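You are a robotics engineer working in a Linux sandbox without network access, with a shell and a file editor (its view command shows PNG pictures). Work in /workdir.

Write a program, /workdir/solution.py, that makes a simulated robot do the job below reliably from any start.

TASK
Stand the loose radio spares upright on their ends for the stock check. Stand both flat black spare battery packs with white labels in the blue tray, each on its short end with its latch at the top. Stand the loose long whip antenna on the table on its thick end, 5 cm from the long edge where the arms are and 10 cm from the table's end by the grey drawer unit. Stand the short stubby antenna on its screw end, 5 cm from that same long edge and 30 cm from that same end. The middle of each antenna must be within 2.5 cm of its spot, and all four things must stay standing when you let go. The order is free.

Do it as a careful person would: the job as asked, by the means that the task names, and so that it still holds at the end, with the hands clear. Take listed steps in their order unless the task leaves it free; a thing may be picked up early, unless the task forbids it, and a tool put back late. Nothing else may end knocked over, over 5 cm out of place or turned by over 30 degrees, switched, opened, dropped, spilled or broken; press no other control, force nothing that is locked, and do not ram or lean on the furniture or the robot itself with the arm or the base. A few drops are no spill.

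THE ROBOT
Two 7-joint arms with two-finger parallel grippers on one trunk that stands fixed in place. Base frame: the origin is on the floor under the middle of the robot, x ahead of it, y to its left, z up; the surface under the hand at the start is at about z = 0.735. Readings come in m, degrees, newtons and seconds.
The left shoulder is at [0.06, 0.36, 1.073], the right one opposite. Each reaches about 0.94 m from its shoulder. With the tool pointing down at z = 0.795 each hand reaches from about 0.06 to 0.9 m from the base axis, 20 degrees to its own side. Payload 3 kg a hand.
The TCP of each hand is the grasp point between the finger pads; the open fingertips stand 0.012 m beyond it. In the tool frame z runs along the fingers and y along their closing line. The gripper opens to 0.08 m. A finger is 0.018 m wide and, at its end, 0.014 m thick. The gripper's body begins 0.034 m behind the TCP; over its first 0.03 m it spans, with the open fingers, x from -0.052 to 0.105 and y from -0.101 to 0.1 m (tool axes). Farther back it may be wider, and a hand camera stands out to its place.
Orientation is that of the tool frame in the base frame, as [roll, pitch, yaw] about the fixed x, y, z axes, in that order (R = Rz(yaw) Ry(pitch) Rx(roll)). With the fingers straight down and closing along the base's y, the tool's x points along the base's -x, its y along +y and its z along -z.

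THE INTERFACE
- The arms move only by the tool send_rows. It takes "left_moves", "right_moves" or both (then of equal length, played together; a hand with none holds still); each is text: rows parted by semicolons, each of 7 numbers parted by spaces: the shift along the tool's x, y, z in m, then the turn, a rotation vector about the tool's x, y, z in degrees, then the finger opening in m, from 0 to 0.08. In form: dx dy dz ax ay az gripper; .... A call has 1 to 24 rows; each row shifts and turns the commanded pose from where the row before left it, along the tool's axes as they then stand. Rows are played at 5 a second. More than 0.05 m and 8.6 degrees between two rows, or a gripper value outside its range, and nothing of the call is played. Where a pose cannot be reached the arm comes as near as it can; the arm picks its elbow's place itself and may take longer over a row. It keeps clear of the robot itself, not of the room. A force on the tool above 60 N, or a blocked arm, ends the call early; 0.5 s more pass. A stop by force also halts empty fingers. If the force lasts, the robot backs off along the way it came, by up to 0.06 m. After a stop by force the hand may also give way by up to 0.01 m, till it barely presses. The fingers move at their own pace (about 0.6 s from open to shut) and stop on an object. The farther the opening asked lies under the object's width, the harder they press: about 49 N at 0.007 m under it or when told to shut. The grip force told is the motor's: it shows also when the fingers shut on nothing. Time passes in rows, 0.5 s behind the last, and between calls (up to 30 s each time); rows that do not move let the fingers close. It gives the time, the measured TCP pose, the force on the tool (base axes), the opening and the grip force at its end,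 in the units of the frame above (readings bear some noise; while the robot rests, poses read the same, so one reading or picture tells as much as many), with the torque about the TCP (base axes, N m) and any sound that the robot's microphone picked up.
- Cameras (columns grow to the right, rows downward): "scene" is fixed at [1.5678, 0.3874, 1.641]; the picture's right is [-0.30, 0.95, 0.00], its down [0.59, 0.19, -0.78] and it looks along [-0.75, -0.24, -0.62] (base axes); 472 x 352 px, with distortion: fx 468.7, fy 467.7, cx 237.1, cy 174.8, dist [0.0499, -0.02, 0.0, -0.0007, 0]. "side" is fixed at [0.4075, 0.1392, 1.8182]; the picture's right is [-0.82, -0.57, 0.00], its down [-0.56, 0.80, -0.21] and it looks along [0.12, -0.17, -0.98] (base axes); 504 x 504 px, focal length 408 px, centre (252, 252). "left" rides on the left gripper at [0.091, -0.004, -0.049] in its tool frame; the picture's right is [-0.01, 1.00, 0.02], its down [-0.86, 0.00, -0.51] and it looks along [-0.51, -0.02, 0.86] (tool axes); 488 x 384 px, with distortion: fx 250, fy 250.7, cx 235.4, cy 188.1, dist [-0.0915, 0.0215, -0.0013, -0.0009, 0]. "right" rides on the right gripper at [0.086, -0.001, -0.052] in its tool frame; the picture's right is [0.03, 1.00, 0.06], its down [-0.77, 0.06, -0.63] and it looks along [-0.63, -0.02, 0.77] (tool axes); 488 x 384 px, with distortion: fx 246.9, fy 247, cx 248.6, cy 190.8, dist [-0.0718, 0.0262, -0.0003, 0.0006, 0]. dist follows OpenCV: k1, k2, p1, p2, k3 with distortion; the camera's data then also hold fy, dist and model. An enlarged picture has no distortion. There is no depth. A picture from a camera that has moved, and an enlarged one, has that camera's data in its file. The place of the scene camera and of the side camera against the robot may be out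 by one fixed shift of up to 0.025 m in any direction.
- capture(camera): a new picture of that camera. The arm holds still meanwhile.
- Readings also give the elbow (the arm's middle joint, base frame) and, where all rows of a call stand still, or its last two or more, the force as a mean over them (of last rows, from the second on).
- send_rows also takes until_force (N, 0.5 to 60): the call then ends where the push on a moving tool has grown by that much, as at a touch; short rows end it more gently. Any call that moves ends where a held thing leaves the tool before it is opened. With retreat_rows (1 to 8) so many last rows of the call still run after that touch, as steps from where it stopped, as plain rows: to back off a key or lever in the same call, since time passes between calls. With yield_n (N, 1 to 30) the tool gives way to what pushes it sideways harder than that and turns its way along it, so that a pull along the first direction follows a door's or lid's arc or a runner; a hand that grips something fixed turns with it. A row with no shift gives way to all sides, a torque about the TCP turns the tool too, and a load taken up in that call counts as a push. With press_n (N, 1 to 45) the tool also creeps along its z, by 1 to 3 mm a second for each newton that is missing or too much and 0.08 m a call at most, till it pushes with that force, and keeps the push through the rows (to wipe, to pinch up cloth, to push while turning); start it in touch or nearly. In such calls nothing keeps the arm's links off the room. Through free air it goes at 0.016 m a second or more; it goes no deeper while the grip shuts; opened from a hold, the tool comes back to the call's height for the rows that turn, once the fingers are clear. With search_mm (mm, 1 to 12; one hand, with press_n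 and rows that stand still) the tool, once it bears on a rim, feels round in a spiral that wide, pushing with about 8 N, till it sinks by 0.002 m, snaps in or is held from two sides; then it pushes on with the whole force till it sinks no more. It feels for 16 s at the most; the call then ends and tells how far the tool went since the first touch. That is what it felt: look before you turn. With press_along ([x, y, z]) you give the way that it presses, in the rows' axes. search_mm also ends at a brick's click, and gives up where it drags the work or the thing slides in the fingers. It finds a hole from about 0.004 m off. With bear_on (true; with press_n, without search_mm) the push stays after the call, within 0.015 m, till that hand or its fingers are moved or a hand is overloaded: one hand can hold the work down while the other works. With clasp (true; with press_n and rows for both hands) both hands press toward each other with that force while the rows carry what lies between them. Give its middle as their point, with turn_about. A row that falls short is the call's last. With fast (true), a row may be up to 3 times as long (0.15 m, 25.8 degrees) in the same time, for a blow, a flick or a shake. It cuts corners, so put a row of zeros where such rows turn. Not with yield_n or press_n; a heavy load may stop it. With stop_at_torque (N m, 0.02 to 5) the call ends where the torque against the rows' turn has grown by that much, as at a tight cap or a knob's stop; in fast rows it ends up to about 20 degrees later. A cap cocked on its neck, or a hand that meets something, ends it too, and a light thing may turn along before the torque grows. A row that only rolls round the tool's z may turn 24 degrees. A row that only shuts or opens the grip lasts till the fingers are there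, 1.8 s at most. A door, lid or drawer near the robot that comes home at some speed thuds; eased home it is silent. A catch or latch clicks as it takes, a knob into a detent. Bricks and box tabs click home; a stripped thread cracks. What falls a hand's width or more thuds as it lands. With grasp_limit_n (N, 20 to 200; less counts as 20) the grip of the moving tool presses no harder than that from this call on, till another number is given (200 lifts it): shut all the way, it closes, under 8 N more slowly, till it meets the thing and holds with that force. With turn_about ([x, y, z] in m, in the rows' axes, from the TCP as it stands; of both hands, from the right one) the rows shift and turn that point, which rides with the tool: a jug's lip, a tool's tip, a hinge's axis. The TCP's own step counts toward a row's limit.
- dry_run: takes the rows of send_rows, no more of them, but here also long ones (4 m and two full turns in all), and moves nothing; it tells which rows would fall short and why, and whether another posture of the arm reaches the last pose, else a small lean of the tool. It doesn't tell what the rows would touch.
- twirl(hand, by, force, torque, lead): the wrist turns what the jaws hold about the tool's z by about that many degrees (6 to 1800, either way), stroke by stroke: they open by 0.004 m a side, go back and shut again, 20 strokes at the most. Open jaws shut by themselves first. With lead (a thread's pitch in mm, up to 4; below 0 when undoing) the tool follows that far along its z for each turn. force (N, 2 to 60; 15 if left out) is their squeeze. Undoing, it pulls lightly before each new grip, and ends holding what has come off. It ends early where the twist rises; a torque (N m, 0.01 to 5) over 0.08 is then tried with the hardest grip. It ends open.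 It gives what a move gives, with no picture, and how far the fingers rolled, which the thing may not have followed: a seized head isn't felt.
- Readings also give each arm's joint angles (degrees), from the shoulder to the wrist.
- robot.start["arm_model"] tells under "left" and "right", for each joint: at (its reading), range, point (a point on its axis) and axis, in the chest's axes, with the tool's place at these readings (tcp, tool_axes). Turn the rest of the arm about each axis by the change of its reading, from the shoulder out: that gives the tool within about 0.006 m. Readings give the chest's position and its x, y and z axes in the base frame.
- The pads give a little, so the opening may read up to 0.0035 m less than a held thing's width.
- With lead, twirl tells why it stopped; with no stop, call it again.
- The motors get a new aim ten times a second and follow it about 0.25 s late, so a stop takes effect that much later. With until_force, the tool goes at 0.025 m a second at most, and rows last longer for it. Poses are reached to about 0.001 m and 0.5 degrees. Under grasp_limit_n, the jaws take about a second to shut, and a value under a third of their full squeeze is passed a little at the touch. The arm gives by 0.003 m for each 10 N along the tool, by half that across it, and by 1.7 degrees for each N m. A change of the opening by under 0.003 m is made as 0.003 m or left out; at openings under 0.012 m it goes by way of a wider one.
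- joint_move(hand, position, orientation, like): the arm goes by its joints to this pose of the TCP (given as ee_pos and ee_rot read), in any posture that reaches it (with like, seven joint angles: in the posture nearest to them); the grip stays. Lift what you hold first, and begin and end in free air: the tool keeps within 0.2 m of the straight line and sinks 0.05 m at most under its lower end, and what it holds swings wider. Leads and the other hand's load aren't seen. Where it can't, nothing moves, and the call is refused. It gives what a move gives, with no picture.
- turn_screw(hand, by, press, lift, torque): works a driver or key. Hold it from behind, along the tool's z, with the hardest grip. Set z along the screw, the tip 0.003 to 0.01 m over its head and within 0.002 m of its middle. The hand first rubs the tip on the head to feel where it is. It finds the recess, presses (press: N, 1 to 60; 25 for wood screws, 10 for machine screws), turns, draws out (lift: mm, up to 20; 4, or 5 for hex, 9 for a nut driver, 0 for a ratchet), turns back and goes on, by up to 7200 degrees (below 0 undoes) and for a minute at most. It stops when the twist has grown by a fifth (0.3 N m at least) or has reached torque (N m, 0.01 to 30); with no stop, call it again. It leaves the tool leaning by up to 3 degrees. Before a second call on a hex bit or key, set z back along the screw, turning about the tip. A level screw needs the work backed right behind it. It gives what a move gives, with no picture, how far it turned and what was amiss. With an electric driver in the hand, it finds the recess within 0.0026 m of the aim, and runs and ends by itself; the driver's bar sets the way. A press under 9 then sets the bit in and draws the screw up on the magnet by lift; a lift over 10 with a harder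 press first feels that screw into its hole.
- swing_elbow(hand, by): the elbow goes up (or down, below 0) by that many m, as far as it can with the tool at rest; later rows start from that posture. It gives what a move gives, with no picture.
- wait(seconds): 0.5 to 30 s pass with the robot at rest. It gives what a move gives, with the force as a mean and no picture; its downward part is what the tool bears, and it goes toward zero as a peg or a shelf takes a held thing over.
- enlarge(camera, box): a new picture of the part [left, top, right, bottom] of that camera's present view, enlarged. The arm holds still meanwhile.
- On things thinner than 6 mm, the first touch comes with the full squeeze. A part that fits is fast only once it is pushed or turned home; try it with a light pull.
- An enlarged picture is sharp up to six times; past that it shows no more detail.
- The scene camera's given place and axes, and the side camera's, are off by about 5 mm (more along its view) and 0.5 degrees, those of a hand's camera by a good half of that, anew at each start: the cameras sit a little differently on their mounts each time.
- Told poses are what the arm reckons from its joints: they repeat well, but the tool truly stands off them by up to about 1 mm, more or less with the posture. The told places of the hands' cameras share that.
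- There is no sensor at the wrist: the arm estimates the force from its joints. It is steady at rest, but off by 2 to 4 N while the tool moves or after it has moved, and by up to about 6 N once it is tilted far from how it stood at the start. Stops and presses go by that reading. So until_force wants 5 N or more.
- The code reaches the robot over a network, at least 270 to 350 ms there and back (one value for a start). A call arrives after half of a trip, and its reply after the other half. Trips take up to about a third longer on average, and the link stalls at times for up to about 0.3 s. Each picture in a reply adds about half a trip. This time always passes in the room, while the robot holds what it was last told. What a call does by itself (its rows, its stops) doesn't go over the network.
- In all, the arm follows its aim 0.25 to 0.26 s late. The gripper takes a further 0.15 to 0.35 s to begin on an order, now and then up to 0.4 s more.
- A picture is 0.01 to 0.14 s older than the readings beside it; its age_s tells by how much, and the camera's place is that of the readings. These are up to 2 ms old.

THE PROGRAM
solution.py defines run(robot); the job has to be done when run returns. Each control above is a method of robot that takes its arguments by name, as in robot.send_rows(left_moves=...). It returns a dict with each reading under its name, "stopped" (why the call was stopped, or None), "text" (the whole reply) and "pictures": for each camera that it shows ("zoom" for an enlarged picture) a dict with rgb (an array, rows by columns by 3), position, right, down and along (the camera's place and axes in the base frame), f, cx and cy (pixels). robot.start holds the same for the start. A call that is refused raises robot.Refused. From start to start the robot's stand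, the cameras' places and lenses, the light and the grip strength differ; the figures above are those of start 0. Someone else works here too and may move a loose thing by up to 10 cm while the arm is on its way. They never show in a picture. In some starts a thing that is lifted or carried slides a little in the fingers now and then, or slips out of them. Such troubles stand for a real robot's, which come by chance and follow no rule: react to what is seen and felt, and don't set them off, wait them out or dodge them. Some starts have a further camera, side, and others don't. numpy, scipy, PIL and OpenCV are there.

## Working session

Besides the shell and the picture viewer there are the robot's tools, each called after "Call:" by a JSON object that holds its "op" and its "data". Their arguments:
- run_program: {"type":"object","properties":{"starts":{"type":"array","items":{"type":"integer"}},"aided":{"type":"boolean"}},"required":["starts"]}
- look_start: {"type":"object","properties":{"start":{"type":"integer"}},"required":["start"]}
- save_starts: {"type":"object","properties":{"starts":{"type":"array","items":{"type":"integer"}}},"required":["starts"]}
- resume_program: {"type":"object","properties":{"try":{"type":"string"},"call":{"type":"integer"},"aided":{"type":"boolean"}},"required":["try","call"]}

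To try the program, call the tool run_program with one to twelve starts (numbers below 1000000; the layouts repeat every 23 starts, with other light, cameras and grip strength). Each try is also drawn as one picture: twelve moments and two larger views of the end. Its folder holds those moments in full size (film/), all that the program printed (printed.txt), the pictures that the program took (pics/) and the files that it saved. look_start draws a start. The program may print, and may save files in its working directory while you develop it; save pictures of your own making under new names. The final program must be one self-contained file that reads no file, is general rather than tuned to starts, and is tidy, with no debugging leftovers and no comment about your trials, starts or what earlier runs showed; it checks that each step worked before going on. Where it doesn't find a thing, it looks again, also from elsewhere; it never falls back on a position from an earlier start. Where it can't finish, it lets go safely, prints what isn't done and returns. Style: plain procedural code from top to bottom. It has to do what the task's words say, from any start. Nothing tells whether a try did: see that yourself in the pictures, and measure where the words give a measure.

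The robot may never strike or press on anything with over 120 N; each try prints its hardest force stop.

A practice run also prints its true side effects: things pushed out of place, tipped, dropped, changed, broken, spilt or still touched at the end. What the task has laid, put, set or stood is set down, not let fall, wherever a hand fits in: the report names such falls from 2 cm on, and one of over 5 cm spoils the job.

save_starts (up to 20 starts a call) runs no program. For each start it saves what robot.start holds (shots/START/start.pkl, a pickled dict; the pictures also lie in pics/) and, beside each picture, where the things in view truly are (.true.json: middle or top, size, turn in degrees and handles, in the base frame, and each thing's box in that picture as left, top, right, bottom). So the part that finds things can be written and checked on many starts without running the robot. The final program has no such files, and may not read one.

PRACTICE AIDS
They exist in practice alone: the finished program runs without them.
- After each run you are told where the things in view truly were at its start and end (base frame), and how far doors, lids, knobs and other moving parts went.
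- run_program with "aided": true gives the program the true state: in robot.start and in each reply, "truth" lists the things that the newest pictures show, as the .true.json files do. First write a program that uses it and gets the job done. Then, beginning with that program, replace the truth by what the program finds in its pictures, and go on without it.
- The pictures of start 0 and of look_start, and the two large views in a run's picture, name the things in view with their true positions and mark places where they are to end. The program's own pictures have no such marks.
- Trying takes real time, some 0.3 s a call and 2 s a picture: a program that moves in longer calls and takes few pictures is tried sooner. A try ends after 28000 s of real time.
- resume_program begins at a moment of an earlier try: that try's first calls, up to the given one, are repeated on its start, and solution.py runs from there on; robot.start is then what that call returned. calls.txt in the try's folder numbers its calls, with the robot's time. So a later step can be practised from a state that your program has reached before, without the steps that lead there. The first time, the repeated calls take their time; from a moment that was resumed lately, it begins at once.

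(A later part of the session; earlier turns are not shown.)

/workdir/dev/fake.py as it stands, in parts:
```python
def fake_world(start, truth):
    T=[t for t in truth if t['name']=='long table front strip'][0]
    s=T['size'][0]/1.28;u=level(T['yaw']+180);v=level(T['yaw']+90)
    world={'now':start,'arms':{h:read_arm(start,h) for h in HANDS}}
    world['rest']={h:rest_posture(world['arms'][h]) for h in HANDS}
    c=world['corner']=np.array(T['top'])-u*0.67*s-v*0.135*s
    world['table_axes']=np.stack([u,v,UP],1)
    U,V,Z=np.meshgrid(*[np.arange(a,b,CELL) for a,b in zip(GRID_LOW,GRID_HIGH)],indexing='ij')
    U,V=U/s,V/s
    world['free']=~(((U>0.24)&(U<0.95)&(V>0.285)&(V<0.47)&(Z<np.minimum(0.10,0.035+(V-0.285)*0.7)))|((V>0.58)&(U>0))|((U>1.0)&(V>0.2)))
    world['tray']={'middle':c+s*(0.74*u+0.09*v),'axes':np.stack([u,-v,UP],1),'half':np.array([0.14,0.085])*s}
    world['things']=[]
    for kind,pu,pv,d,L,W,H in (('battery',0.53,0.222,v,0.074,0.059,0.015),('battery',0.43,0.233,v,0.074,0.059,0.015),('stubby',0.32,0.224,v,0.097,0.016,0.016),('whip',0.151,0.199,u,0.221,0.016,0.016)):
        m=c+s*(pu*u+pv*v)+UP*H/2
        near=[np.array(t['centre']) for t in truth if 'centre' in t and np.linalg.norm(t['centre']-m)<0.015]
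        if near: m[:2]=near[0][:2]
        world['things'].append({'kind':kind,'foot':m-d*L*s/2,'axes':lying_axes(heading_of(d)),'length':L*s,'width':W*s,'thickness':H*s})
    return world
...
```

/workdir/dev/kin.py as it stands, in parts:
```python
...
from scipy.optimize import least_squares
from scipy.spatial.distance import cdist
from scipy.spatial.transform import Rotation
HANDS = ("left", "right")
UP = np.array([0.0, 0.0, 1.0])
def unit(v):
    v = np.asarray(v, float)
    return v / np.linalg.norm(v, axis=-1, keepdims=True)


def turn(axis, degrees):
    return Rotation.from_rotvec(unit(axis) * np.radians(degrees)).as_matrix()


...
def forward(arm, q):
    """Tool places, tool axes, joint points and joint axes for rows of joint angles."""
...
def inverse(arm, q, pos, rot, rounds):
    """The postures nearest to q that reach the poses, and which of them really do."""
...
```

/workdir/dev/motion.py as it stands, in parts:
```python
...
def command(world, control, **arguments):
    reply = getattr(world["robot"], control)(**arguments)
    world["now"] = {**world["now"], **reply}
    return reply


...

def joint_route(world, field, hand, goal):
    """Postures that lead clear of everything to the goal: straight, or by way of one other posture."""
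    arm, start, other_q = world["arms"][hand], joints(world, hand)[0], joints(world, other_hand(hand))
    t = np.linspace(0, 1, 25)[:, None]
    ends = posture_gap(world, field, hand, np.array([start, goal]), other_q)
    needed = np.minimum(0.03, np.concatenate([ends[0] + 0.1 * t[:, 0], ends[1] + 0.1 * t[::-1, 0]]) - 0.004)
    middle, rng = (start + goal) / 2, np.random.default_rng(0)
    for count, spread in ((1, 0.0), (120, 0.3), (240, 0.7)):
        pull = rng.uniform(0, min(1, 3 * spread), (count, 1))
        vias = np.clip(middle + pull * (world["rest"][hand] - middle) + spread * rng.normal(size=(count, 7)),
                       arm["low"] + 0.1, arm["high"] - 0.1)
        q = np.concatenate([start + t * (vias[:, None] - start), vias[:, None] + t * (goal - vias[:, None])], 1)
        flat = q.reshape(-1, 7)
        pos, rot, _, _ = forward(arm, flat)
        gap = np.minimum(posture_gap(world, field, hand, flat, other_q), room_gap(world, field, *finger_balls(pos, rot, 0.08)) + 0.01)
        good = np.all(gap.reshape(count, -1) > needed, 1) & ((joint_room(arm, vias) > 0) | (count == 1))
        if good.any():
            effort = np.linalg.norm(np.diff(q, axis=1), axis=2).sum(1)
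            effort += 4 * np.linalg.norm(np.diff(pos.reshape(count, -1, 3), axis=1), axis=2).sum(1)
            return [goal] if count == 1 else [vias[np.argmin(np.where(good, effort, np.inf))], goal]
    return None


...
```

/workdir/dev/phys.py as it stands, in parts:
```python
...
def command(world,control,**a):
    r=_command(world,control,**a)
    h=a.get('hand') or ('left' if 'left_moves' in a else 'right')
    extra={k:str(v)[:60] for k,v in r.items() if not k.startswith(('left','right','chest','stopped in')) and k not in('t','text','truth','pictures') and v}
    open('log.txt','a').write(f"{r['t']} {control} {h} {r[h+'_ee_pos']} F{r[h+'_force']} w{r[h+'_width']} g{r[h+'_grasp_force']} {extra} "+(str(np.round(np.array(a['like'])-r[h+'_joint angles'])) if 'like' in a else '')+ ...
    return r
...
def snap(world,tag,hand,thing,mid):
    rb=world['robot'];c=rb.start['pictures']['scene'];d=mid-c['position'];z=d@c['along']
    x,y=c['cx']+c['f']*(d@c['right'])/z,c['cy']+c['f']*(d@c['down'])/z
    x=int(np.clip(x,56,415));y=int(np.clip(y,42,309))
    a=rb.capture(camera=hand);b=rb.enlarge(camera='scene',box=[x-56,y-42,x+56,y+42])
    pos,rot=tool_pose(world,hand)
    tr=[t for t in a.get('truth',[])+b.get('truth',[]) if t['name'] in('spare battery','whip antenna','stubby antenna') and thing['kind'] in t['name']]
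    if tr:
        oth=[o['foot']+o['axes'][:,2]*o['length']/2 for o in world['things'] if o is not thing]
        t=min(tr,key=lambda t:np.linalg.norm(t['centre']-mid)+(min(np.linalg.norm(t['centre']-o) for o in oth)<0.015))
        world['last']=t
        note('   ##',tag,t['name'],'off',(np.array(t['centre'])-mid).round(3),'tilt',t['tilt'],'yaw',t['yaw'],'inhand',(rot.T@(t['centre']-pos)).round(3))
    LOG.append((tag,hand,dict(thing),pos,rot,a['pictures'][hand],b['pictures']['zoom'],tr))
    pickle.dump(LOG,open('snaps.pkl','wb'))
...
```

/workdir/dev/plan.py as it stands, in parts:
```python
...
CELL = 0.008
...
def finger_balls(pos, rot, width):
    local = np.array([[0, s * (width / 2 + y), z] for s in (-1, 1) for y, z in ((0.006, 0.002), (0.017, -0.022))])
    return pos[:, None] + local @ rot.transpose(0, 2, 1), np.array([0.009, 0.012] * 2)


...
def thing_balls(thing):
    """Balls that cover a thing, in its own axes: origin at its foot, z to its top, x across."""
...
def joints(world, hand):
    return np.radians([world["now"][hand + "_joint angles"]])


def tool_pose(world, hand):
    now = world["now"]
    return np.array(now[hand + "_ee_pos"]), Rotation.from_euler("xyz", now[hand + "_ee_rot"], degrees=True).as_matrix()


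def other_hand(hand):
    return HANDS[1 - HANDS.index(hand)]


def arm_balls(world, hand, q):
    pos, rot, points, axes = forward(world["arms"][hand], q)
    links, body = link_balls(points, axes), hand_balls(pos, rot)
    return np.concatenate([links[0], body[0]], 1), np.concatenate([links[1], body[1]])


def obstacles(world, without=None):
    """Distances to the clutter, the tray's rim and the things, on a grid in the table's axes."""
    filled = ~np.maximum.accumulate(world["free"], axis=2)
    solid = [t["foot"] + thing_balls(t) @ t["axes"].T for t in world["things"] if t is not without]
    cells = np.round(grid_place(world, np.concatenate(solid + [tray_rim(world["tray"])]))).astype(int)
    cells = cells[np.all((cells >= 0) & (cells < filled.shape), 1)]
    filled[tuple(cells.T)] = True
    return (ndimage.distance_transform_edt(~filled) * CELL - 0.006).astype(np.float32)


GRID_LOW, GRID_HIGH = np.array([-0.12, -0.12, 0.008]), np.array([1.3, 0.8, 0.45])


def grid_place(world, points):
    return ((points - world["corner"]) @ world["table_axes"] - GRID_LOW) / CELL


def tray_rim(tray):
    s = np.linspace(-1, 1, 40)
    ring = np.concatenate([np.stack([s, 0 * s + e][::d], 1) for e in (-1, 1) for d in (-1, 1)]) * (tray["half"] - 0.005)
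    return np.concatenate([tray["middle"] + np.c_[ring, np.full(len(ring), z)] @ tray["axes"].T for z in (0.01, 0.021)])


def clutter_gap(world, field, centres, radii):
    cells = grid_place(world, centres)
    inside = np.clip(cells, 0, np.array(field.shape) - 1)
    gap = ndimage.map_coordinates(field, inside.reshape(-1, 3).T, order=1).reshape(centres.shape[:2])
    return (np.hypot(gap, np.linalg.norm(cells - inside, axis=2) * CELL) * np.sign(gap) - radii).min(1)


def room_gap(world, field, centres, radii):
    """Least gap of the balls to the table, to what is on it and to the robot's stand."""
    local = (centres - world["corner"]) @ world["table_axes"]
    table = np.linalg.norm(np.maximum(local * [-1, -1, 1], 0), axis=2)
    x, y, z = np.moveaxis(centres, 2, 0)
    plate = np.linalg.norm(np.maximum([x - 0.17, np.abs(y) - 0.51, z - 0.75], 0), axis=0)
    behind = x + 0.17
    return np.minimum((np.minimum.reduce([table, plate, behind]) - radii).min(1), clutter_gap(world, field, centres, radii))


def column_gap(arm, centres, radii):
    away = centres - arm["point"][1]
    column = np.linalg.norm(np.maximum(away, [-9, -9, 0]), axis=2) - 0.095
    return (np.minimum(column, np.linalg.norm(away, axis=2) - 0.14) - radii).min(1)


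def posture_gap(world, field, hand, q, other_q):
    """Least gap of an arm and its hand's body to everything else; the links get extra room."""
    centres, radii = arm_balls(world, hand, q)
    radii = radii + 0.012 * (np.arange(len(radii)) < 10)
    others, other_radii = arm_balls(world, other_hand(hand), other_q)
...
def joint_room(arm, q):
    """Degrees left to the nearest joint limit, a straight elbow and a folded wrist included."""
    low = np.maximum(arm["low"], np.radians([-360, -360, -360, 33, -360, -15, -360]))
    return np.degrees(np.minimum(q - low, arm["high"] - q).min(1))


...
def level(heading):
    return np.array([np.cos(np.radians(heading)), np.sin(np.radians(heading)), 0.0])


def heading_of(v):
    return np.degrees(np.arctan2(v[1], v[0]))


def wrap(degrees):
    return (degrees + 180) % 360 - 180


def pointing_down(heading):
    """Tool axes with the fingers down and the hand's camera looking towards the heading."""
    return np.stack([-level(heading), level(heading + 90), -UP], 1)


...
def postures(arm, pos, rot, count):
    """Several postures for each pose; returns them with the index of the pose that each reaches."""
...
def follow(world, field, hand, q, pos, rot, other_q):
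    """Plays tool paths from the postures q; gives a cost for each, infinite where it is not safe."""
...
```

View /workdir/dev/t.png

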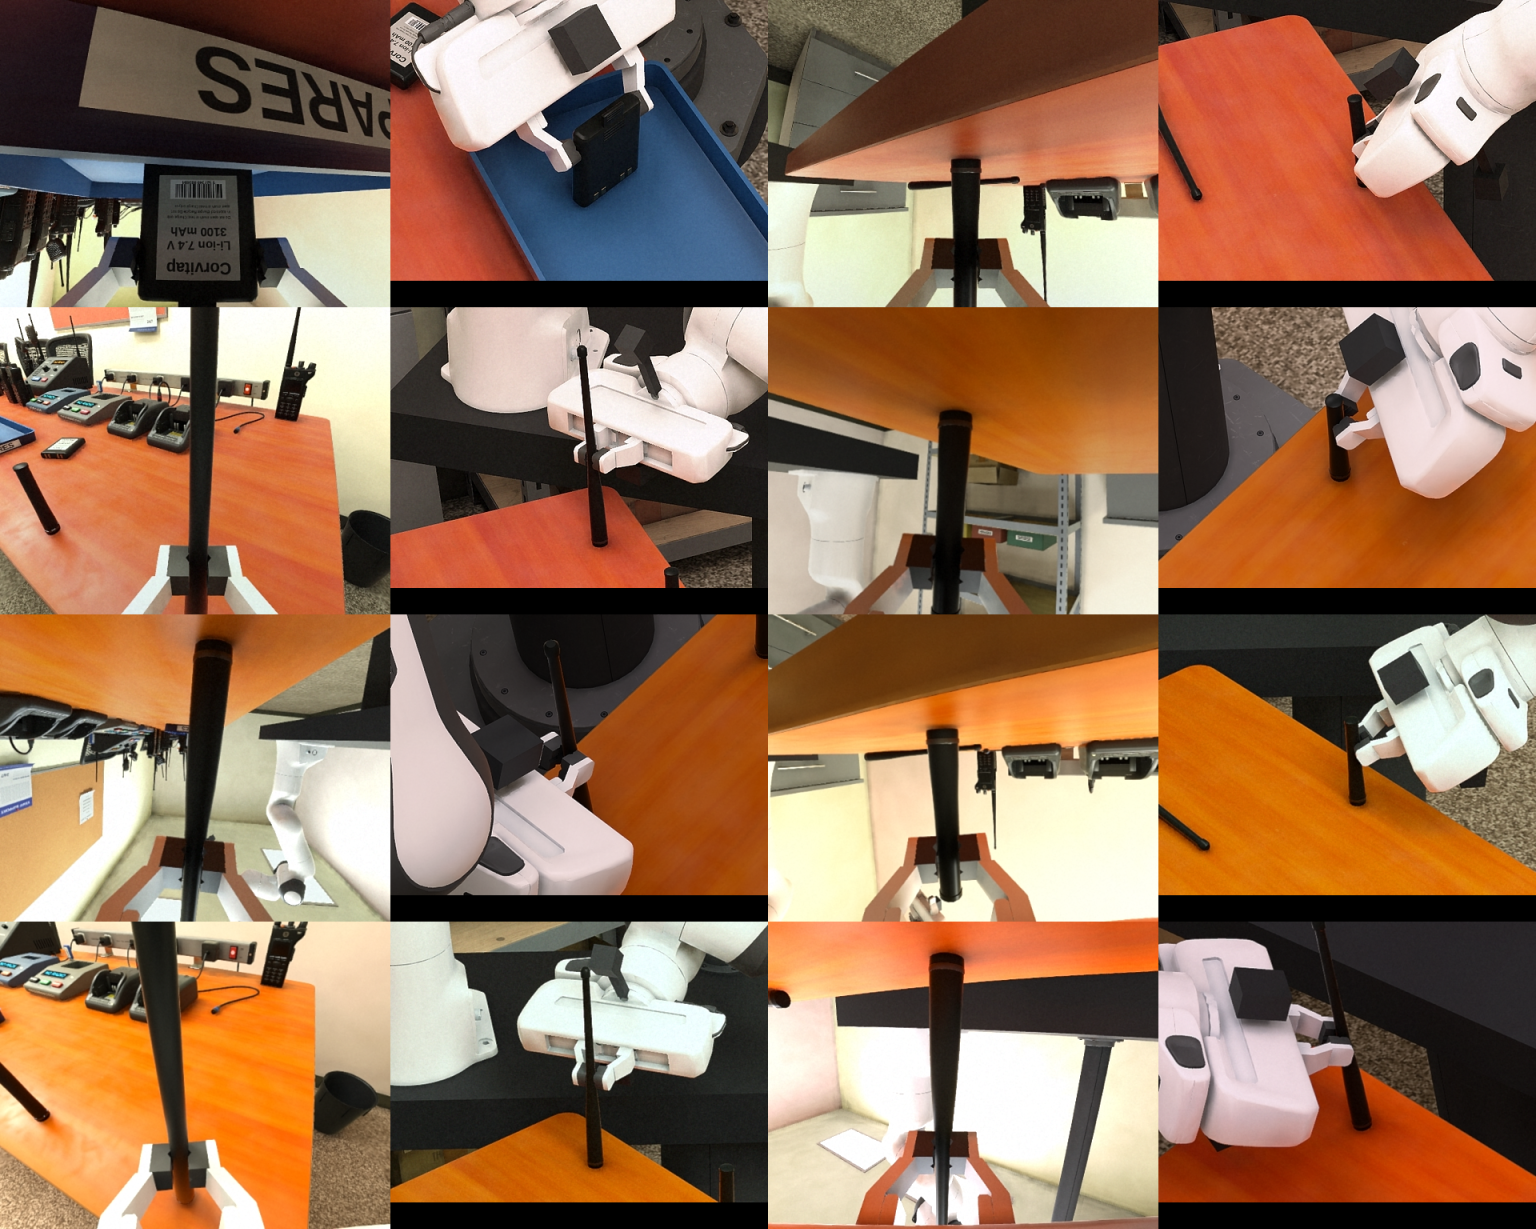

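```bash
cd /workdir; grep -B3 -m1 "park False" runs/008_start1/log.txt | cut -c1-200; grep -B1 "tilt 55" runs/008_start12/log.txt | cut -c1-220;  grep -B2 "go False" runs/008_start1/log.txt | cut -c1-200
cat > dev/pic.py <<'E'


# ---------------------------------------------------------------- pictures

def project(picture, points):
    """Pixel places of points; those behind the camera or far off its axis land outside the picture."""
    offset = np.asarray(points) - picture["position"]
    depth = np.maximum(offset @ picture["along"], 1e-6)
    x, y = offset @ picture["right"] / depth, offset @ picture["down"] / depth
    k1, k2, p1, p2, k3 = picture.get("dist", np.zeros(5))
    x, y = np.clip(x, -3, 3), np.clip(y, -3, 3)
    r2 = np.minimum(x * x + y * y, 2.2)
    radial = 1 + r2 * (k1 + r2 * (k2 + r2 * k3))
    column = x * radial + 2 * p1 * x * y + p2 * (r2 + 2 * x * x)
    row = y * radial + 2 * p2 * x * y + p1 * (r2 + 2 * y * y)
    return np.stack([picture["cx"] + picture["f"] * column, picture["cy"] + picture.get("fy", picture["f"]) * row], -1)


def in_picture(picture, pixels, margin=1):
    return np.all((pixels >= margin) & (pixels <= np.array(picture["rgb"].shape[1::-1]) - 1 - margin), -1)


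def sample(image, pixels):
    return cv2.remap(image, pixels.astype(np.float32), None, cv2.INTER_LINEAR)


def robot_mask(world, picture):
    """The pixels that the arms and their fingers may cover."""
    mask = np.zeros(picture["rgb"].shape[:2], np.uint8)
    angles = np.linspace(0, 2 * np.pi, 16, endpoint=False)[:, None]
    for hand in HANDS:
        pos, rot = tool_pose(world, hand)
        body = arm_balls(world, hand, joints(world, hand))
        fingers = finger_balls(pos[None], rot[None], world["now"][hand + "_width"])
        for centre, radius in zip([*body[0][0], *fingers[0][0]], [*body[1], *(fingers[1] + 0.004)]):
            ray = centre - picture["position"]
            if ray @ picture["along"] > 1.1 * radius:
                a = unit(np.cross(ray, picture["down"]))
                ring = centre + radius * (np.cos(angles) * a + np.sin(angles) * unit(np.cross(ray, a)))
                cv2.fillPoly(mask, [project(picture, ring).astype(np.int32)], 1)
    return mask > 0


def describe(world, picture):
    """Adds to a picture what each pixel shows: table, tray, something dark, something pale."""
    rgb = cv2.GaussianBlur(picture["rgb"].astype(np.float32), (0, 0), 0.6)
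    red, green, blue = np.moveaxis(rgb, 2, 0)
    value, seen = rgb.max(2), ~robot_mask(world, picture)
    orange = (red - blue > 0.36 * red + 10) & (red > green)
    bluish = (blue - red > 0.22 * blue + 8) & (blue > 0.95 * green)
    coloured = value[(orange | bluish) & seen]
    light = np.percentile(coloured, 70) if coloured.size > 500 else 180.0
    dark = (value < 0.42 * light) & ~(bluish & (value > 0.2 * light))
    layers = {"table": orange & ~dark, "tray": bluish & ~dark, "dark": dark, "pale": ~(orange | bluish | dark), "seen": seen}
    return {**picture, "value": value, **{name: (layer & seen).astype(np.float32) for name, layer in layers.items()}}


def take_picture(world, camera, around=None):
    """A new picture, enlarged to the given points if there are any; None if they are out of view."""
    if around is None:
        picture = world["robot"].capture(camera=camera)["pictures"][camera]
    else:
        lens = camera_now(world, camera)
        size = np.array(lens["rgb"].shape[1::-1])
        pixels = project(lens, around)
        if not in_picture(lens, pixels).any():
            return None
        low, high = np.maximum(pixels.min(0), 0), np.minimum(pixels.max(0), size)
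        half = size * np.clip(((high - low) / size).max(), 1 / 6, 1) / 2
        middle = np.clip((low + high) / 2, half, size - half)
        box = np.round([*(middle - half), *(middle + half)]).astype(int).tolist()
        picture = world["robot"].enlarge(camera=camera, box=box)["pictures"]["zoom"]
    return describe(world, corrected(world, picture) if camera == "scene" else picture)


def corrected(world, picture):
    spin = Rotation.from_rotvec(world["scene_error"][3:])
    return {**picture, "position": picture["position"] + world["scene_error"][:3],
            **{key: spin.apply(picture[key]) for key in ("right", "down", "along")}}


def camera_mount(world, hand):
    """A hand camera's place and axes (right, down, along) in the tool's axes."""
    start = world["robot"].start
    pos, rot = tool_pose({"now": start}, hand)
    picture = start["pictures"][hand]
    return rot.T @ (picture["position"] - pos), [rot.T @ picture[key] for key in ("right", "down", "along")]


def camera_now(world, camera):
    picture = world["robot"].start["pictures"][camera]
    if camera == "scene":
        return corrected(world, picture)
    (pos, rot), (place, axes) = tool_pose(world, camera), camera_mount(world, camera)
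    return {**picture, "position": pos + rot @ place, **{k: rot @ a for k, a in zip(("right", "down", "along"), axes)}}


def level_grid(middle, reach, step):
    """Points of a level square around the middle; rows run along y and columns along x."""
    x, y = np.meshgrid(*[np.arange(-reach, reach + step / 2, step)] * 2)
    return middle + np.stack([x, y, 0 * x], -1)


def from_above(picture, layer, grid):
    return sample(picture[layer], project(picture, grid))


# ---------------------------------------------------------------- the table and the tray

def table_point(world, along, inward, above=0.0):
    return world["corner"] + world["table_axes"] @ [along, inward, above]


def find_tray(pictures, height):
    """The tray is the largest well filled blue rectangle on the table; None if there is none."""
    step = 0.003
    grid = level_grid(np.array([0.6, 0.15, height]), 0.9, step)
    blue, other = np.zeros(grid.shape[:2], bool), np.zeros(grid.shape[:2], bool)
    for picture in pictures:
        low, high = project(picture, grid + 0.003 * UP), project(picture, grid + RIM * UP)
        blue |= (sample(picture["tray"], high) > 0.5) & (sample(picture["table"], low) < 0.5)
        other |= sample(picture["table"], high) > 0.5
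    mask = cv2.morphologyEx((blue & ~other).astype(np.uint8), cv2.MORPH_OPEN, np.ones((3, 3)))
    mask = cv2.morphologyEx(mask, cv2.MORPH_CLOSE, np.ones((3, 3)))
    best, best_area = None, 0.02
    for contour in cv2.findContours(mask, cv2.RETR_EXTERNAL, cv2.CHAIN_APPROX_NONE)[0]:
        middle, size, angle = cv2.minAreaRect(contour)
        area, half = cv2.contourArea(contour) * step ** 2, np.array(size) * step / 2
        if area > max(best_area, 0.7 * 4 * half.prod()) and 0.11 < half.max() < 0.18 and half.min() < 0.11:
            along = level(angle + 90 * (size[1] > size[0]))
            best_area, best = area, {"middle": grid[0, 0] + step * np.array([*middle, 0]), "half": np.sort(half)[::-1],
                                     "axes": np.stack([along, np.cross(UP, along), UP], 1)}
    return best


RIM = 0.026


def find_corner(picture, height, tray):
    """The table's corner by the robot, and axes along its long edge, into the table and up; None if unseen."""
    step = 0.003
    grid = level_grid(np.array([0.6, 0.0, height]), 0.8, step)
    top = np.maximum(from_above(picture, "table", grid), from_above(picture, "tray", grid))
    labels, count = ndimage.label(ndimage.binary_opening(top > 0.5, iterations=2))
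    if not count:
        return None
    table = ndimage.binary_fill_holes(labels == 1 + np.argmax(np.bincount(labels.ravel())[1:]))
    sure = (from_above(picture, "seen", grid) > 0.99) & (from_above(picture, "tray", grid) * table < 0.5)
    border = table & ~ndimage.binary_erosion(table) & ndimage.binary_erosion(sure, iterations=4)
    slope = np.gradient(cv2.GaussianBlur(table.astype(np.float32), (0, 0), 3))
    inward = unit(np.stack([slope[1][border], slope[0][border], 1e-9 + 0 * slope[0][border]], 1))
    points, inside = grid[border], grid[table][::20]

    def edge(heading):
        offsets, facing = points @ level(heading), inward @ level(heading) > 0.93
        candidates = offsets[facing & (offsets < np.percentile(inside @ level(heading), 4))]
        if not len(candidates):
            return points[:0]
        best = candidates[np.argmax((np.abs(candidates[:, None] - candidates) < step).sum(1))]
        return points[facing & (np.abs(offsets - best) < 1.5 * step)]

    edges = [edge(heading) for heading in range(360)]
    found = []
    for heading in range(360):
        a, b = edges[heading], edges[(heading + 90) % 360]
        if min(len(a), len(b)) >= 12:
            spread = np.vstack([a - a.mean(0), np.cross(b - b.mean(0), UP)])
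            first = np.cross(np.linalg.svd(spread, full_matrices=False)[2][0], UP)
            first *= np.sign(first @ level(heading))
            second = np.cross(UP, first)
            corner = first * (a.mean(0) @ first - step / 2) + second * (b.mean(0) @ second - step / 2) + height * UP
            found.append((np.sqrt(len(a) * len(b)) / (0.1 + corner[:2] @ corner[:2]) ** 2, corner, first, second))
    if not found:
        return None
    _, corner, first, second = max(found, key=lambda f: f[0])
    along, inward = sorted([first, second], key=lambda axis: -(tray["middle"] - corner) @ axis)
    return corner, np.stack([along, inward, UP], 1)
E
cat > dev/t_corner.py <<'E'
import sys,pickle,json,glob,time,types
for f in ('kin','plan','pic','fake'): exec(open(f'dev/{f}.py').read())
np.set_printoptions(suppress=True,precision=3,linewidth=200)
for i in range(40):
    st=pickle.load(open(f'shots/{i}/start.pkl','rb'))
    truth=sum([json.load(open(f))['things'] for f in glob.glob(f'shots/{i}/pics/*.true.json')],[])
    w=fake_world(st,truth);t0=time.time()
    p=describe(w,st['pictures']['scene']);z=w['corner'][2]
    tr=find_tray([p],z);c=tr and find_corner(p,z,tr)
    if not c: print(i,'FAIL',tr);continue
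    print(i,(1000*(tr['middle']-w['tray']['middle'])[:2]).round(),(1000*(tr['half']-w['tray']['half'])).round(),(1000*(c[0]-w['corner'])[:2]).round(),'%.1f'%wrap(heading_of(c[1][:,0])-heading_of(w['table_axes'][:,0])),end=' | ' if i%3<2 else '\n')
print(time.time()-t0)
E
python3 dev/t_corner.py
```

```text
75.5 send_rows left [0.4753, 0.4061, 0.8639] F[-1.6, -0.9, 1.6] w0.0796 g0.2 {} 
   ## left spare battery off [ 0.    -0.001 -0.001] tilt 0 yaw -180.0 inhand [0.03  0.001 0.103]
MOVE battery right (0.45, 0, 1) 114.0 False cost 0.37 [ 13.  47.  22.  92. -23.  46.  38.]
park False
310.2 send_rows left [0.3354, 0.3015, 0.8055] F[1.2, -0.3, 1.2] w0.0112 g41.9 {'stopped': 'stopped in row 16 (left hand): the arm was blocked (arm near', 'stops so far': '1'} 
   ## above stubby antenna off [0.02  0.017 0.019] tilt 55 yaw -126.0 inhand [-0.019 -0.     0.013]
179.8 joint_move left [0.3832, 0.4468, 0.8381] F[1.9, 1.1, 0.9] w0.0796 g0.2 {} [-0.  1.  0.  0. -1.  0.  1.]
181.9 joint_move left [0.3024, 0.5355, 0.8842] F[3.5, -0.2, 1.5] w0.0796 g0.0 {} [-0. -3.  1.  0.  2. -2. -2.]
go False
0 [-3. 19.] [0. 3.] [-12.  12.] 0.0 | 1 [-22.   8.] [-1. -0.] [-20. -10.] 0.3 | 2 [1. 9.] [-1. -1.] [-0. -4.] 0.8
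3 [-14.   3.] [1. 1.] [-15. -12.] 0.9 | 4 [-23.  15.] [4. 1.] [-48.   5.] 0.0 | 5 [ 4. 13.] [3. 3.] [-10.  -2.] 0.1
6 [-27.  -8.] [4. 2.] [-29. -31.] 0.3 | 7 [ 0. -6.] [-0.  3.] [-2. -8.] 0.1 | 8 [-15.   6.] [3. 2.] [-17. -15.] 1.1
9 [-7. 11.] [-1.  1.] [-27.   5.] -0.6 | 10 [-8. 18.] [2. 0.] [-24.   1.] 0.9 | 11 [-10. -16.] [2. 1.] [-24. -30.] 0.1
12 [-23. -24.] [2. 1.] [-27. -45.] 0.2 | 13 [ 6. 12.] [1. 2.] [-8.  1.] 0.3 | 14 [-3. -1.] [-4. -3.] [-5. -1.] -1.1
15 [  9. -13.] [3. 3.] [ -3. -17.] -0.4 | 16 [-1. -9.] [3. 3.] [-10. -18.] 0.1 | 17 [-5. -5.] [-0.  3.] [-17.   1.] -1.0
18 [ 9. -7.] [-1. -2.] [  5. -18.] -0.1 | 19 [ -7. -14.] [2. 1.] [-18. -22.] 0.1 | 20 [-23.  13.] [4. 3.] [-32.   9.] -0.1
21 [-3. -4.] [2. 2.] [-17.  -6.] 0.1 | 22 [-15. -24.] [-2.  0.] [-26. -38.] 0.3 | 23 [  1. -11.] [0. 1.] [-10. -14.] -0.5
24 [ 6. -7.] [-2. -3.] [  3. -15.] -0.3 | 25 [-3.  3.] [-1.  2.] [-8. -8.] 0.3 | 26 [-13. -21.] [2. 1.] [-26. -37.] 0.3
27 [-11. -15.] [3. 2.] [-26. -23.] 0.1 | 28 [-5.  4.] [1. 2.] [-11.  -8.] 0.2 | 29 [-10.   9.] [-1. -4.] [-11.   3.] -0.2
30 [ -5. -20.] [0. 1.] [-20. -34.] 0.0 | 31 [30. -0.] [-2.  1.] [28. -1.] 0.1 | 32 [-3.  7.] [3. 4.] [-33.   1.] -0.8
33 [ 6. 14.] [-0. -0.] [-7. 12.] -0.9 | 34 [-32.  -0.] [4. 1.] [-52. -15.] 0.0 | 35 [  8. -19.] [1. 1.] [ 14. -30.] 0.5
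36 [-1. 15.] [3. 2.] [-25.   5.] -0.3 | 37 [15. 19.] [1. 3.] [ 9. 19.] -0.1 | 38 [-22.   7.] [1. 5.] [-33.  -5.] 0.8
39 [17. -3.] [2. 0.] [ 5. -8.] -0.1 | 0.13269996643066406
```

```bash
cd /workdir; python3 - <<'E'
s=open('dev/plan.py').read()
a=s.index("def obstacles(");b=s.index("def column_gap")
s=s[:a]+'''GRID_LOW, GRID_HIGH = np.array([-0.12, -0.12, 0.008]), np.array([1.3, 0.8, 0.45])


def middle_of(thing):
    return thing["foot"] + thing["axes"][:, 2] * thing["length"] / 2


def obstacles(world, without=None):
    """The tray's walls and the things, as boxes: middle, axes and half sizes."""
    tray, boxes = world["tray"], []
    for k in range(2):
        half = np.array([*tray["half"], RIM / 2])
        half[k] = 0.005
        boxes += [(tray["middle"] + side * (tray["half"][k] - 0.005) * tray["axes"][:, k] + RIM / 2 * UP, tray["axes"], half)
                  for side in (-1, 1)]
    for thing in world["things"]:
        if thing is not without and "foot" in thing:
            latch = 0.01 * (thing["kind"] == "battery")
            half = np.array([thing["width"], thing["thickness"], thing["length"] + latch]) / 2
            boxes.append((thing["foot"] + half[2] * thing["axes"][:, 2], thing["axes"], half))
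    return boxes


def clutter_gap(world, boxes, centres, radii):
    """Least gap of each row of balls to the boxes and to whatever else is on the table."""
    cells = ((centres - world["corner"]) @ world["table_axes"] - GRID_LOW) / CELL
    inside = np.clip(cells, 0, np.array(world["clutter"].shape) - 1)
    gap = ndimage.map_coordinates(world["clutter"], inside.reshape(-1, 3).T, order=1).reshape(centres.shape[:2])
    gap = np.hypot(gap, np.linalg.norm(cells - inside, axis=2) * CELL) - CELL / 2
    for middle, axes, half in boxes:
        gap = np.minimum(gap, np.linalg.norm(np.maximum(np.abs((centres - middle) @ axes) - half, 0), axis=2))
    return (gap - radii).min(1)


def room_gap(world, boxes, centres, radii):
    """Least gap of each row of balls to the table, to what is on it, to the robot's stand and to the room behind."""
    local = (centres - world["corner"]) @ world["table_axes"]
    table = np.linalg.norm(np.maximum(local * [-1, -1, 1], 0), axis=2)
    x, y, z = np.moveaxis(centres, 2, 0)
    stand = np.linalg.norm(np.maximum([x - 0.17, np.abs(y) - 0.51, z - 0.75], 0), axis=0)
    return np.minimum((np.minimum.reduce([table, stand, x + 0.22]) - radii).min(1), clutter_gap(world, boxes, centres, radii))


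'''+s[b:]
s=s.replace('field','boxes')
open('dev/plan.py','w').write(s)
s=open('dev/motion.py').read().replace('field','boxes')
a=s.index("def joint_route")
s=s[:a]+'''def joint_route(world, hand, goal):
    """Postures that lead clear of everything to the goal, found by joining random postures; None if there are none."""
    arm, boxes, other_q = world["arms"][hand], obstacles(world), joints(world, other_hand(hand))
    ends = np.array([joints(world, hand)[0], goal])

    def gaps(q):
        pos, rot, _, _ = forward(arm, q)
        fingers = room_gap(world, boxes, *finger_balls(pos, rot, world["now"][hand + "_width"]))
        return np.minimum(posture_gap(world, boxes, hand, q, other_q), fingers), pos

    def efforts(a, b):
        q = (a[:, None] + np.linspace(0, 1, 24)[:, None] * (b - a)[:, None]).reshape(-1, 7)
        gap, pos = gaps(q)
        needed = np.minimum(0.035, (end_gaps - 0.003 + 0.04 * cdist(q, ends)).min(1))
        strides = np.linalg.norm(np.diff(pos.reshape(len(a), -1, 3), axis=1), axis=2)
        clear = (gap > needed).reshape(len(a), -1).all(1) & (strides.max(1) < 0.05)
        return np.where(clear, 0.3 + np.linalg.norm(b - a, axis=1) + 3 * strides.sum(1), 0)

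    end_gaps = gaps(ends)[0]
    if efforts(ends[:1], ends[1:])[0]:
        return [goal]
    pos, rot, _, _ = forward(arm, ends)
    nodes = np.vstack([ends, inverse(arm, ends, pos + 0.1 * UP, rot, 8)[0], world["rest"][hand]])
    rng = np.random.default_rng(0)
    for count in (12, 40, 80):
        mix = rng.dirichlet([0.3] * 5, count) @ nodes[:5] + rng.normal(size=(count, 7)) * rng.uniform(0.05, 0.6, (count, 1))
        nodes = np.vstack([nodes[:5], mix[(joint_room(arm, mix) > 3) & (gaps(mix)[0] > 0.02)]])
        pairs = np.transpose(np.triu_indices(len(nodes), 1))
        graph = np.zeros((len(nodes),) * 2)
        for some in np.array_split(pairs, len(pairs) // 150 + 1):
            graph[tuple(some.T)] = efforts(nodes[some[:, 0]], nodes[some[:, 1]])
        previous = dijkstra(graph, directed=False, indices=0, return_predecessors=True)[1]
        route, k = [], 1
        while previous[k] >= 0:
            route, k = [nodes[k]] + route, previous[k]
        if route:
            return route
    return None


def go_to_posture(world, hand, goal):
    """Takes the empty hand to a posture in short joint moves; tells whether it arrived."""
    arm, q = world["arms"][hand], joints(world, hand)[0]
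    if np.abs(arm_balls(world, hand, q[None])[0] - arm_balls(world, hand, goal[None])[0]).max() < 0.015:
        return True
    for via in joint_route(world, hand, goal) or []:
        for q in np.linspace(q, via, int(np.abs(via - q).max() / np.radians(50)) + 2)[1:]:
            pos, rot, _, _ = forward(arm, q[None])
            try:
                reply = command(world, "joint_move", hand=hand, position=pos[0].tolist(), like=np.degrees(q).tolist(),
                                orientation=Rotation.from_matrix(rot[0]).as_euler("xyz", degrees=True).tolist())
            except world["robot"].Refused:
                return False
            if reply["stopped"]:
                return False
    return np.allclose(q, goal)


def park(world, hand):
    return go_to_posture(world, hand, world["rest"][hand][0])


def look_at(world, point, distance, hands=HANDS):
    """Brings a hand's camera over a point; returns the hand, or None."""
    boxes, choices = obstacles(world), []
    for hand in hands:
        place, (_, down, along) = camera_mount(world, hand)
        ray = unit(along - 0.1 * down)
        rot = np.array([pointing_down(heading) @ turn([0, 1, 0], lean) for heading in range(0, 360, 30) for lean in (-12, 2, 15, 27)])
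        pos = point - rot @ (place + distance * ray)
        q, index = postures(world["arms"][hand], pos, rot, 6)
        cost = follow(world, boxes, hand, q, pos[index, None], rot[index, None], world["rest"][other_hand(hand)])
        cost += 8 * (1 + (rot[index] @ ray)[:, 2]) + 0.15 * np.linalg.norm(q - joints(world, hand), axis=1)
        cost += 0.1 * np.sum((q - world["rest"][hand])[:, [0, 2, 4]] ** 2, 1)
        cost[room_gap(world, boxes, *finger_balls(pos, rot, 0.08))[index] < 0.04] = np.inf
        choices += [(cost[i], hand, q[i]) for i in np.argsort(cost)[:12:4] if np.isfinite(cost[i])]
    for _, hand, q in sorted(choices, key=lambda choice: choice[0]):
        park(world, other_hand(hand))
        if go_to_posture(world, hand, q):
            command(world, "wait", seconds=0.5)
            return hand
    return None
'''
open('dev/motion.py','w').write(s)
s=open('dev/fake.py').read()
s=s.replace("    world['tray']=","    world['clutter']=ndimage.distance_transform_edt(world['free'])*CELL;world['scene_error']=np.zeros(6)\n    world['tray']=")
open('dev/fake.py','w').write(s)
E
sed -i 's/^from scipy.spatial.distance/from scipy.sparse.csgraph import dijkstra\nfrom scipy.spatial.distance/' dev/kin.py
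cat > dev/collect.py <<'E'
import pickle
def run(robot):
    world=fake_world(robot.start,robot.start['truth']);world['robot']=robot
    out=[]
    def keep(tag,cam,around=None):
        p=take_picture(world,cam,around)
        out.append((tag,cam,{k:v for k,v in p.items() if k not in('value','table','tray','dark','pale','seen')},{k:v for k,v in world['now'].items() if k!='pictures'}))
    for u,v,d in ((0.14,0.15,0.36),(0.42,0.2,0.36),(0.72,0.14,0.36)):
        h=look_at(world,table_point(world,u,v),d);print(h,world['now']['t'],h and world['now'][h+'_joint angles'])
        if h: keep('survey',h)
    for k,th in enumerate(world['things']):
        if k==0: continue
        h=look_at(world,middle_of(th),0.22);print(h,world['now']['t'],h and world['now'][h+'_joint angles'])
        if h:
            keep(k,h,np.concatenate([th['foot']+thing_balls(th)@th['axes'].T+0.018*level(a) for a in range(0,360,90)]))
    print([park(world,h) for h in HANDS]);keep('scene','scene')
    pickle.dump(out,open('col.pkl','wb'))
E
cat dev/kin.py dev/plan.py dev/motion.py dev/pic.py dev/fake.py dev/collect.py > solution.py
```

```text
(no output)
```

Call:
{"op": "run_program", "data": {"starts": [0,1,22], "aided": true}}

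```text
start 0: the program ran to its end; ended at 52 s after 29 calls; force stops 0; side effects: none; picture: runs/009_start0/film.png
truly, at the start (base frame, m): whip antenna middle [0.469, -0.227, 0.741], turned -49.0 degrees; long table front strip top [0.819, 0.162, 0.735], turned -139.0 degrees; stubby antenna middle [0.613, -0.135, 0.742], turned -139.0 degrees; spare battery middle [0.771, 0.005, 0.742], turned -139.0 degrees; spares tray floor top [0.842, 0.242, 0.738], turned -49.0 degrees; spare battery middle [0.702, -0.069, 0.742], turned -139.0 degrees; desk charger middle [0.698, -0.247, 0.767], turned -139.0 degrees; charger lead plug middle [0.678, -0.38, 0.741], turned -136.0 degrees; spares tray middle [0.842, 0.242, 0.747], turned -49.0 degrees; spare battery three latch middle [0.73, -0.101, 0.737], turned to -0.0 degrees (shut 0.0, open 25.0); charger lead plug middle [0.814, -0.219, 0.804], turned -139.0 degrees; spare battery one latch middle [0.798, -0.027, 0.737], turned to -0.0 degrees (shut 0.0, open 25.0); desk charger middle [0.796, -0.161, 0.767], turned -139.0 degrees; erase key middle [0.875, -0.018, 0.768], slid to -0.0 (shut 0.0, open 0.002); radio twenty-one emergency button middle [0.72, -0.558, 0.877], slid to -0.0 (shut 0.0, open 0.002); load key middle [0.91, 0.012, 0.768], slid to -0.0 (shut 0.0, open 0.002)
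truly, at the end (base frame, m): whip antenna middle [0.469, -0.227, 0.741], turned -49.0 degrees; long table front strip top [0.819, 0.162, 0.735], turned -139.0 degrees; stubby antenna middle [0.613, -0.135, 0.742], turned -139.0 degrees; spare battery middle [0.771, 0.005, 0.742], turned -139.0 degrees; spares tray floor top [0.842, 0.242, 0.738], turned -49.0 degrees; spare battery middle [0.702, -0.069, 0.742], turned -139.0 degrees; whip antenna middle [0.74, -0.558, 0.987], turned -139.0 degrees; radio twenty-one volume knob middle [0.695, -0.594, 0.883], turned to 0.0 degrees (shut 0.0, open 240.0); radio twenty-one channel knob middle [0.713, -0.575, 0.885], turned to 0.0 degrees (shut 0.0, open 200.0)
truly, parts that move: spare battery three latch turns from 0 (shut) to 25 (open) degrees: -0 at the start, -0 to -0 on the way, -0 at the end; spare battery one latch turns from 0 (shut) to 25 (open) degrees: -0 at the start, -0 to -0 on the way, -0 at the end; erase key slides from 0 (shut) to 2 (open) mm: -0 at the start, -0 to -0 on the way, -0 at the end; radio twenty-one emergency button slides from 0 (shut) to 2 (open) mm: -0 at the start, -0 to -0 on the way, -0 at the end; load key slides from 0 (shut) to 2 (open) mm: -0 at the start, -0 to -0 on the way, -0 at the end; radio twenty-one channel knob turns from 0 (shut) to 200 (open) degrees: 0 at the start, 0 to 0 on the way, 0 at the end; radio twenty-one volume knob turns from 0 (shut) to 240 (open) degrees: 0 at the start, 0 to 0 on the way, 0 at the end; read key slides from 0 (shut) to 2 (open) mm: -0 at the start, -0 to -0 on the way, -0 at the end
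right 6.3 [10.5, -2.8, 9.9, 129.4, 9.7, 79.0, 16.2]
right 12.4 [7.7, 46.4, 21.7, 61.0, 6.4, 90.6, 54.4]
left 26.8 [0.8, 38.2, 25.3, 80.8, -45.6, 53.5, -106.2]
left 30.9 [5.8, 38.9, 28.1, 106.4, -55.9, 17.7, -134.8]
left 35.3 [9.9, 36.7, 33.4, 110.6, -68.0, 22.2, -115.8]
right 47.2 [-0.6, 16.9, 16.1, 126.2, 2.7, 63.4, 14.0]
[True, True]

start 1: the program ran to its end; ended at 46 s after 28 calls; force stops 0; side effects: none; picture: runs/009_start1/film.png
truly, at the start (base frame, m): whip antenna middle [0.647, -0.281, 0.737], turned 6.0 degrees; long table front strip top [0.534, 0.231, 0.731], turned -84.0 degrees; stubby antenna middle [0.655, -0.109, 0.738], turned -84.0 degrees; spare battery middle [0.634, 0.1, 0.738], turned -84.0 degrees; spares tray floor top [0.482, 0.296, 0.734], turned 6.0 degrees; spare battery middle [0.653, 0.001, 0.738], turned -84.0 degrees; load key middle [0.708, 0.218, 0.763], slid to -0.0 (shut 0.0, open 0.002); erase key middle [0.713, 0.172, 0.763], slid to -0.0 (shut 0.0, open 0.002); read key middle [0.704, 0.263, 0.763], slid to -0.0 (shut 0.0, open 0.002); spare battery one latch middle [0.675, 0.104, 0.733], turned to -0.0 degrees (shut 0.0, open 25.0); programming dock middle [0.775, 0.224, 0.754], turned -84.0 degrees; memory stick middle [0.84, 0.289, 0.798], turned -84.0 degrees; storage key middle [0.692, 0.391, 0.763], slid to -0.0 (shut 0.0, open 0.002); spares tray middle [0.482, 0.296, 0.743], turned 6.0 degrees; spare battery three latch middle [0.695, 0.005, 0.733], turned to -0.0 degrees (shut 0.0, open 25.0); desk charger middle [0.784, 0.024, 0.763], turned -84.0 degrees
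truly, at the end (base frame, m): whip antenna middle [0.647, -0.281, 0.737], turned 6.0 degrees; long table front strip top [0.534, 0.231, 0.731], turned -84.0 degrees; stubby antenna middle [0.655, -0.109, 0.738], turned -84.0 degrees; spare battery middle [0.634, 0.1, 0.738], turned -84.0 degrees; spares tray floor top [0.482, 0.296, 0.734], turned 6.0 degrees; spare battery middle [0.653, 0.001, 0.738], turned -84.0 degrees; whip antenna middle [0.669, 0.713, 0.981], turned -84.0 degrees; radio twenty channel knob middle [0.676, 0.583, 0.88], turned to 0.0 degrees (shut 0.0, open 200.0); radio twenty volume knob middle [0.678, 0.557, 0.878], turned to 0.0 degrees (shut 0.0, open 240.0); radio nineteen volume knob middle [0.672, 0.656, 0.878], turned to 0.0 degrees (shut 0.0, open 240.0); radio nineteen channel knob middle [0.667, 0.682, 0.88], turned to 0.0 degrees (shut 0.0, open 200.0)
truly, parts that move: load key slides from 0 (shut) to 2 (open) mm: -0 at the start, -0 to -0 on the way, -0 at the end; erase key slides from 0 (shut) to 2 (open) mm: -0 at the start, -0 to -0 on the way, -0 at the end; read key slides from 0 (shut) to 2 (open) mm: -0 at the start, -0 to -0 on the way, -0 at the end; spare battery one latch turns from 0 (shut) to 25 (open) degrees: -0 at the start, -0 to -0 on the way, -0 at the end; storage key slides from 0 (shut) to 2 (open) mm: -0 at the start, -0 to -0 on the way, -0 at the end; spare battery three latch turns from 0 (shut) to 25 (open) degrees: -0 at the start, -0 to -0 on the way, -0 at the end; radio twenty channel knob turns from 0 (shut) to 200 (open) degrees: 0 at the start, 0 to 0 on the way, 0 at the end; radio twenty volume knob turns from 0 (shut) to 240 (open) degrees: 0 at the start, 0 to 0 on the way, 0 at the end
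right 7.4 [-4.8, 26.3, 5.4, 89.3, 10.8, 87.9, 27.9]
right 11.8 [7.6, 44.7, 22.9, 63.9, 6.1, 89.1, 55.6]
left 20.8 [-5.5, 11.9, 6.0, 111.6, 12.4, 80.2, 26.1]
left 25.2 [10.2, 57.2, 19.5, 61.9, 5.2, 79.1, 51.7]
left 28.9 [3.8, 56.6, 36.6, 75.1, -3.6, 56.0, 88.5]
right 40.0 [-6.1, 42.8, 9.0, 82.7, 7.9, 78.2, 28.6]
[True, True]

start 22: the program ran to its end; ended at 40 s after 26 calls; force stops 0; side effects: none; picture: runs/009_start22/film.png
truly, at the start (base frame, m): whip antenna middle [0.505, -0.135, 0.758], turned -45.0 degrees; long table front strip top [0.833, 0.289, 0.751], turned -135.0 degrees; stubby antenna middle [0.645, -0.03, 0.759], turned -135.0 degrees; spare battery middle [0.795, 0.124, 0.759], turned -135.0 degrees; spares tray floor top [0.85, 0.373, 0.754], turned -45.0 degrees; spare battery middle [0.731, 0.044, 0.759], turned -135.0 degrees; desk charger middle [0.681, -0.139, 0.784], turned -99.0 degrees; charger lead plug middle [0.857, -0.101, 0.822], turned -135.0 degrees; charger lead plug middle [0.762, -0.279, 0.757], turned -106.0 degrees; spare battery three latch middle [0.762, 0.014, 0.754], turned to -0.0 degrees (shut 0.0, open 25.0); desk charger middle [0.834, -0.043, 0.784], turned -135.0 degrees; charger lead middle [0.868, -0.291, 0.76]; charger lead middle [0.939, -0.135, 0.792]; whip antenna middle [0.808, -0.453, 1.01], turned -135.0 degrees; spare battery one latch middle [0.826, 0.094, 0.754], turned to -0.0 degrees (shut 0.0, open 25.0); right mains adaptor middle [0.927, -0.322, 0.819], turned -135.0 degrees
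truly, at the end (base frame, m): whip antenna middle [0.505, -0.135, 0.758], turned -45.0 degrees; long table front strip top [0.833, 0.289, 0.751], turned -135.0 degrees; stubby antenna middle [0.645, -0.03, 0.759], turned -135.0 degrees; spare battery middle [0.795, 0.124, 0.759], turned -135.0 degrees; spares tray floor top [0.85, 0.373, 0.754], turned -45.0 degrees; spare battery middle [0.731, 0.044, 0.759], turned -135.0 degrees; whip antenna middle [0.808, -0.453, 1.01], turned -135.0 degrees
truly, parts that move: spare battery three latch turns from 0 (shut) to 25 (open) degrees: -0 at the start, -0 to -0 on the way, -0 at the end; spare battery one latch turns from 0 (shut) to 25 (open) degrees: -0 at the start, -0 to -0 on the way, -0 at the end; erase key slides from 0 (shut) to 2 (open) mm: -0 at the start, -0 to -0 on the way, -0 at the end; load key slides from 0 (shut) to 2 (open) mm: -0 at the start, -0 to -0 on the way, -0 at the end; read key slides from 0 (shut) to 2 (open) mm: -0 at the start, -0 to -0 on the way, -0 at the end; radio twenty-one volume knob turns from 0 (shut) to 240 (open) degrees: 0 at the start, 0 to 0 on the way, 0 at the end; power bar switch turns from -10 (shut) to 10 (open) degrees: 10 at the start, 10 to 10 on the way, 10 at the end; storage key slides from 0 (shut) to 2 (open) mm: -0 at the start, -0 to -0 on the way, -0 at the end
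right 5.0 [7.0, 9.1, 19.2, 113.4, 8.7, 82.5, 23.6]
right 10.2 [26.5, 41.4, -3.3, 67.1, 30.1, 76.5, 75.7]
left 22.7 [1.2, 41.9, 19.4, 68.4, -42.1, 69.6, -90.0]
left 27.0 [18.8, 51.3, 26.3, 71.8, -50.1, 72.6, -62.1]
left 30.1 [25.4, 48.3, 28.1, 77.0, -48.6, 75.0, -53.1]
left 33.3 [35.9, 49.6, 34.0, 76.4, -48.1, 82.4, -40.3]
[True, True]
```

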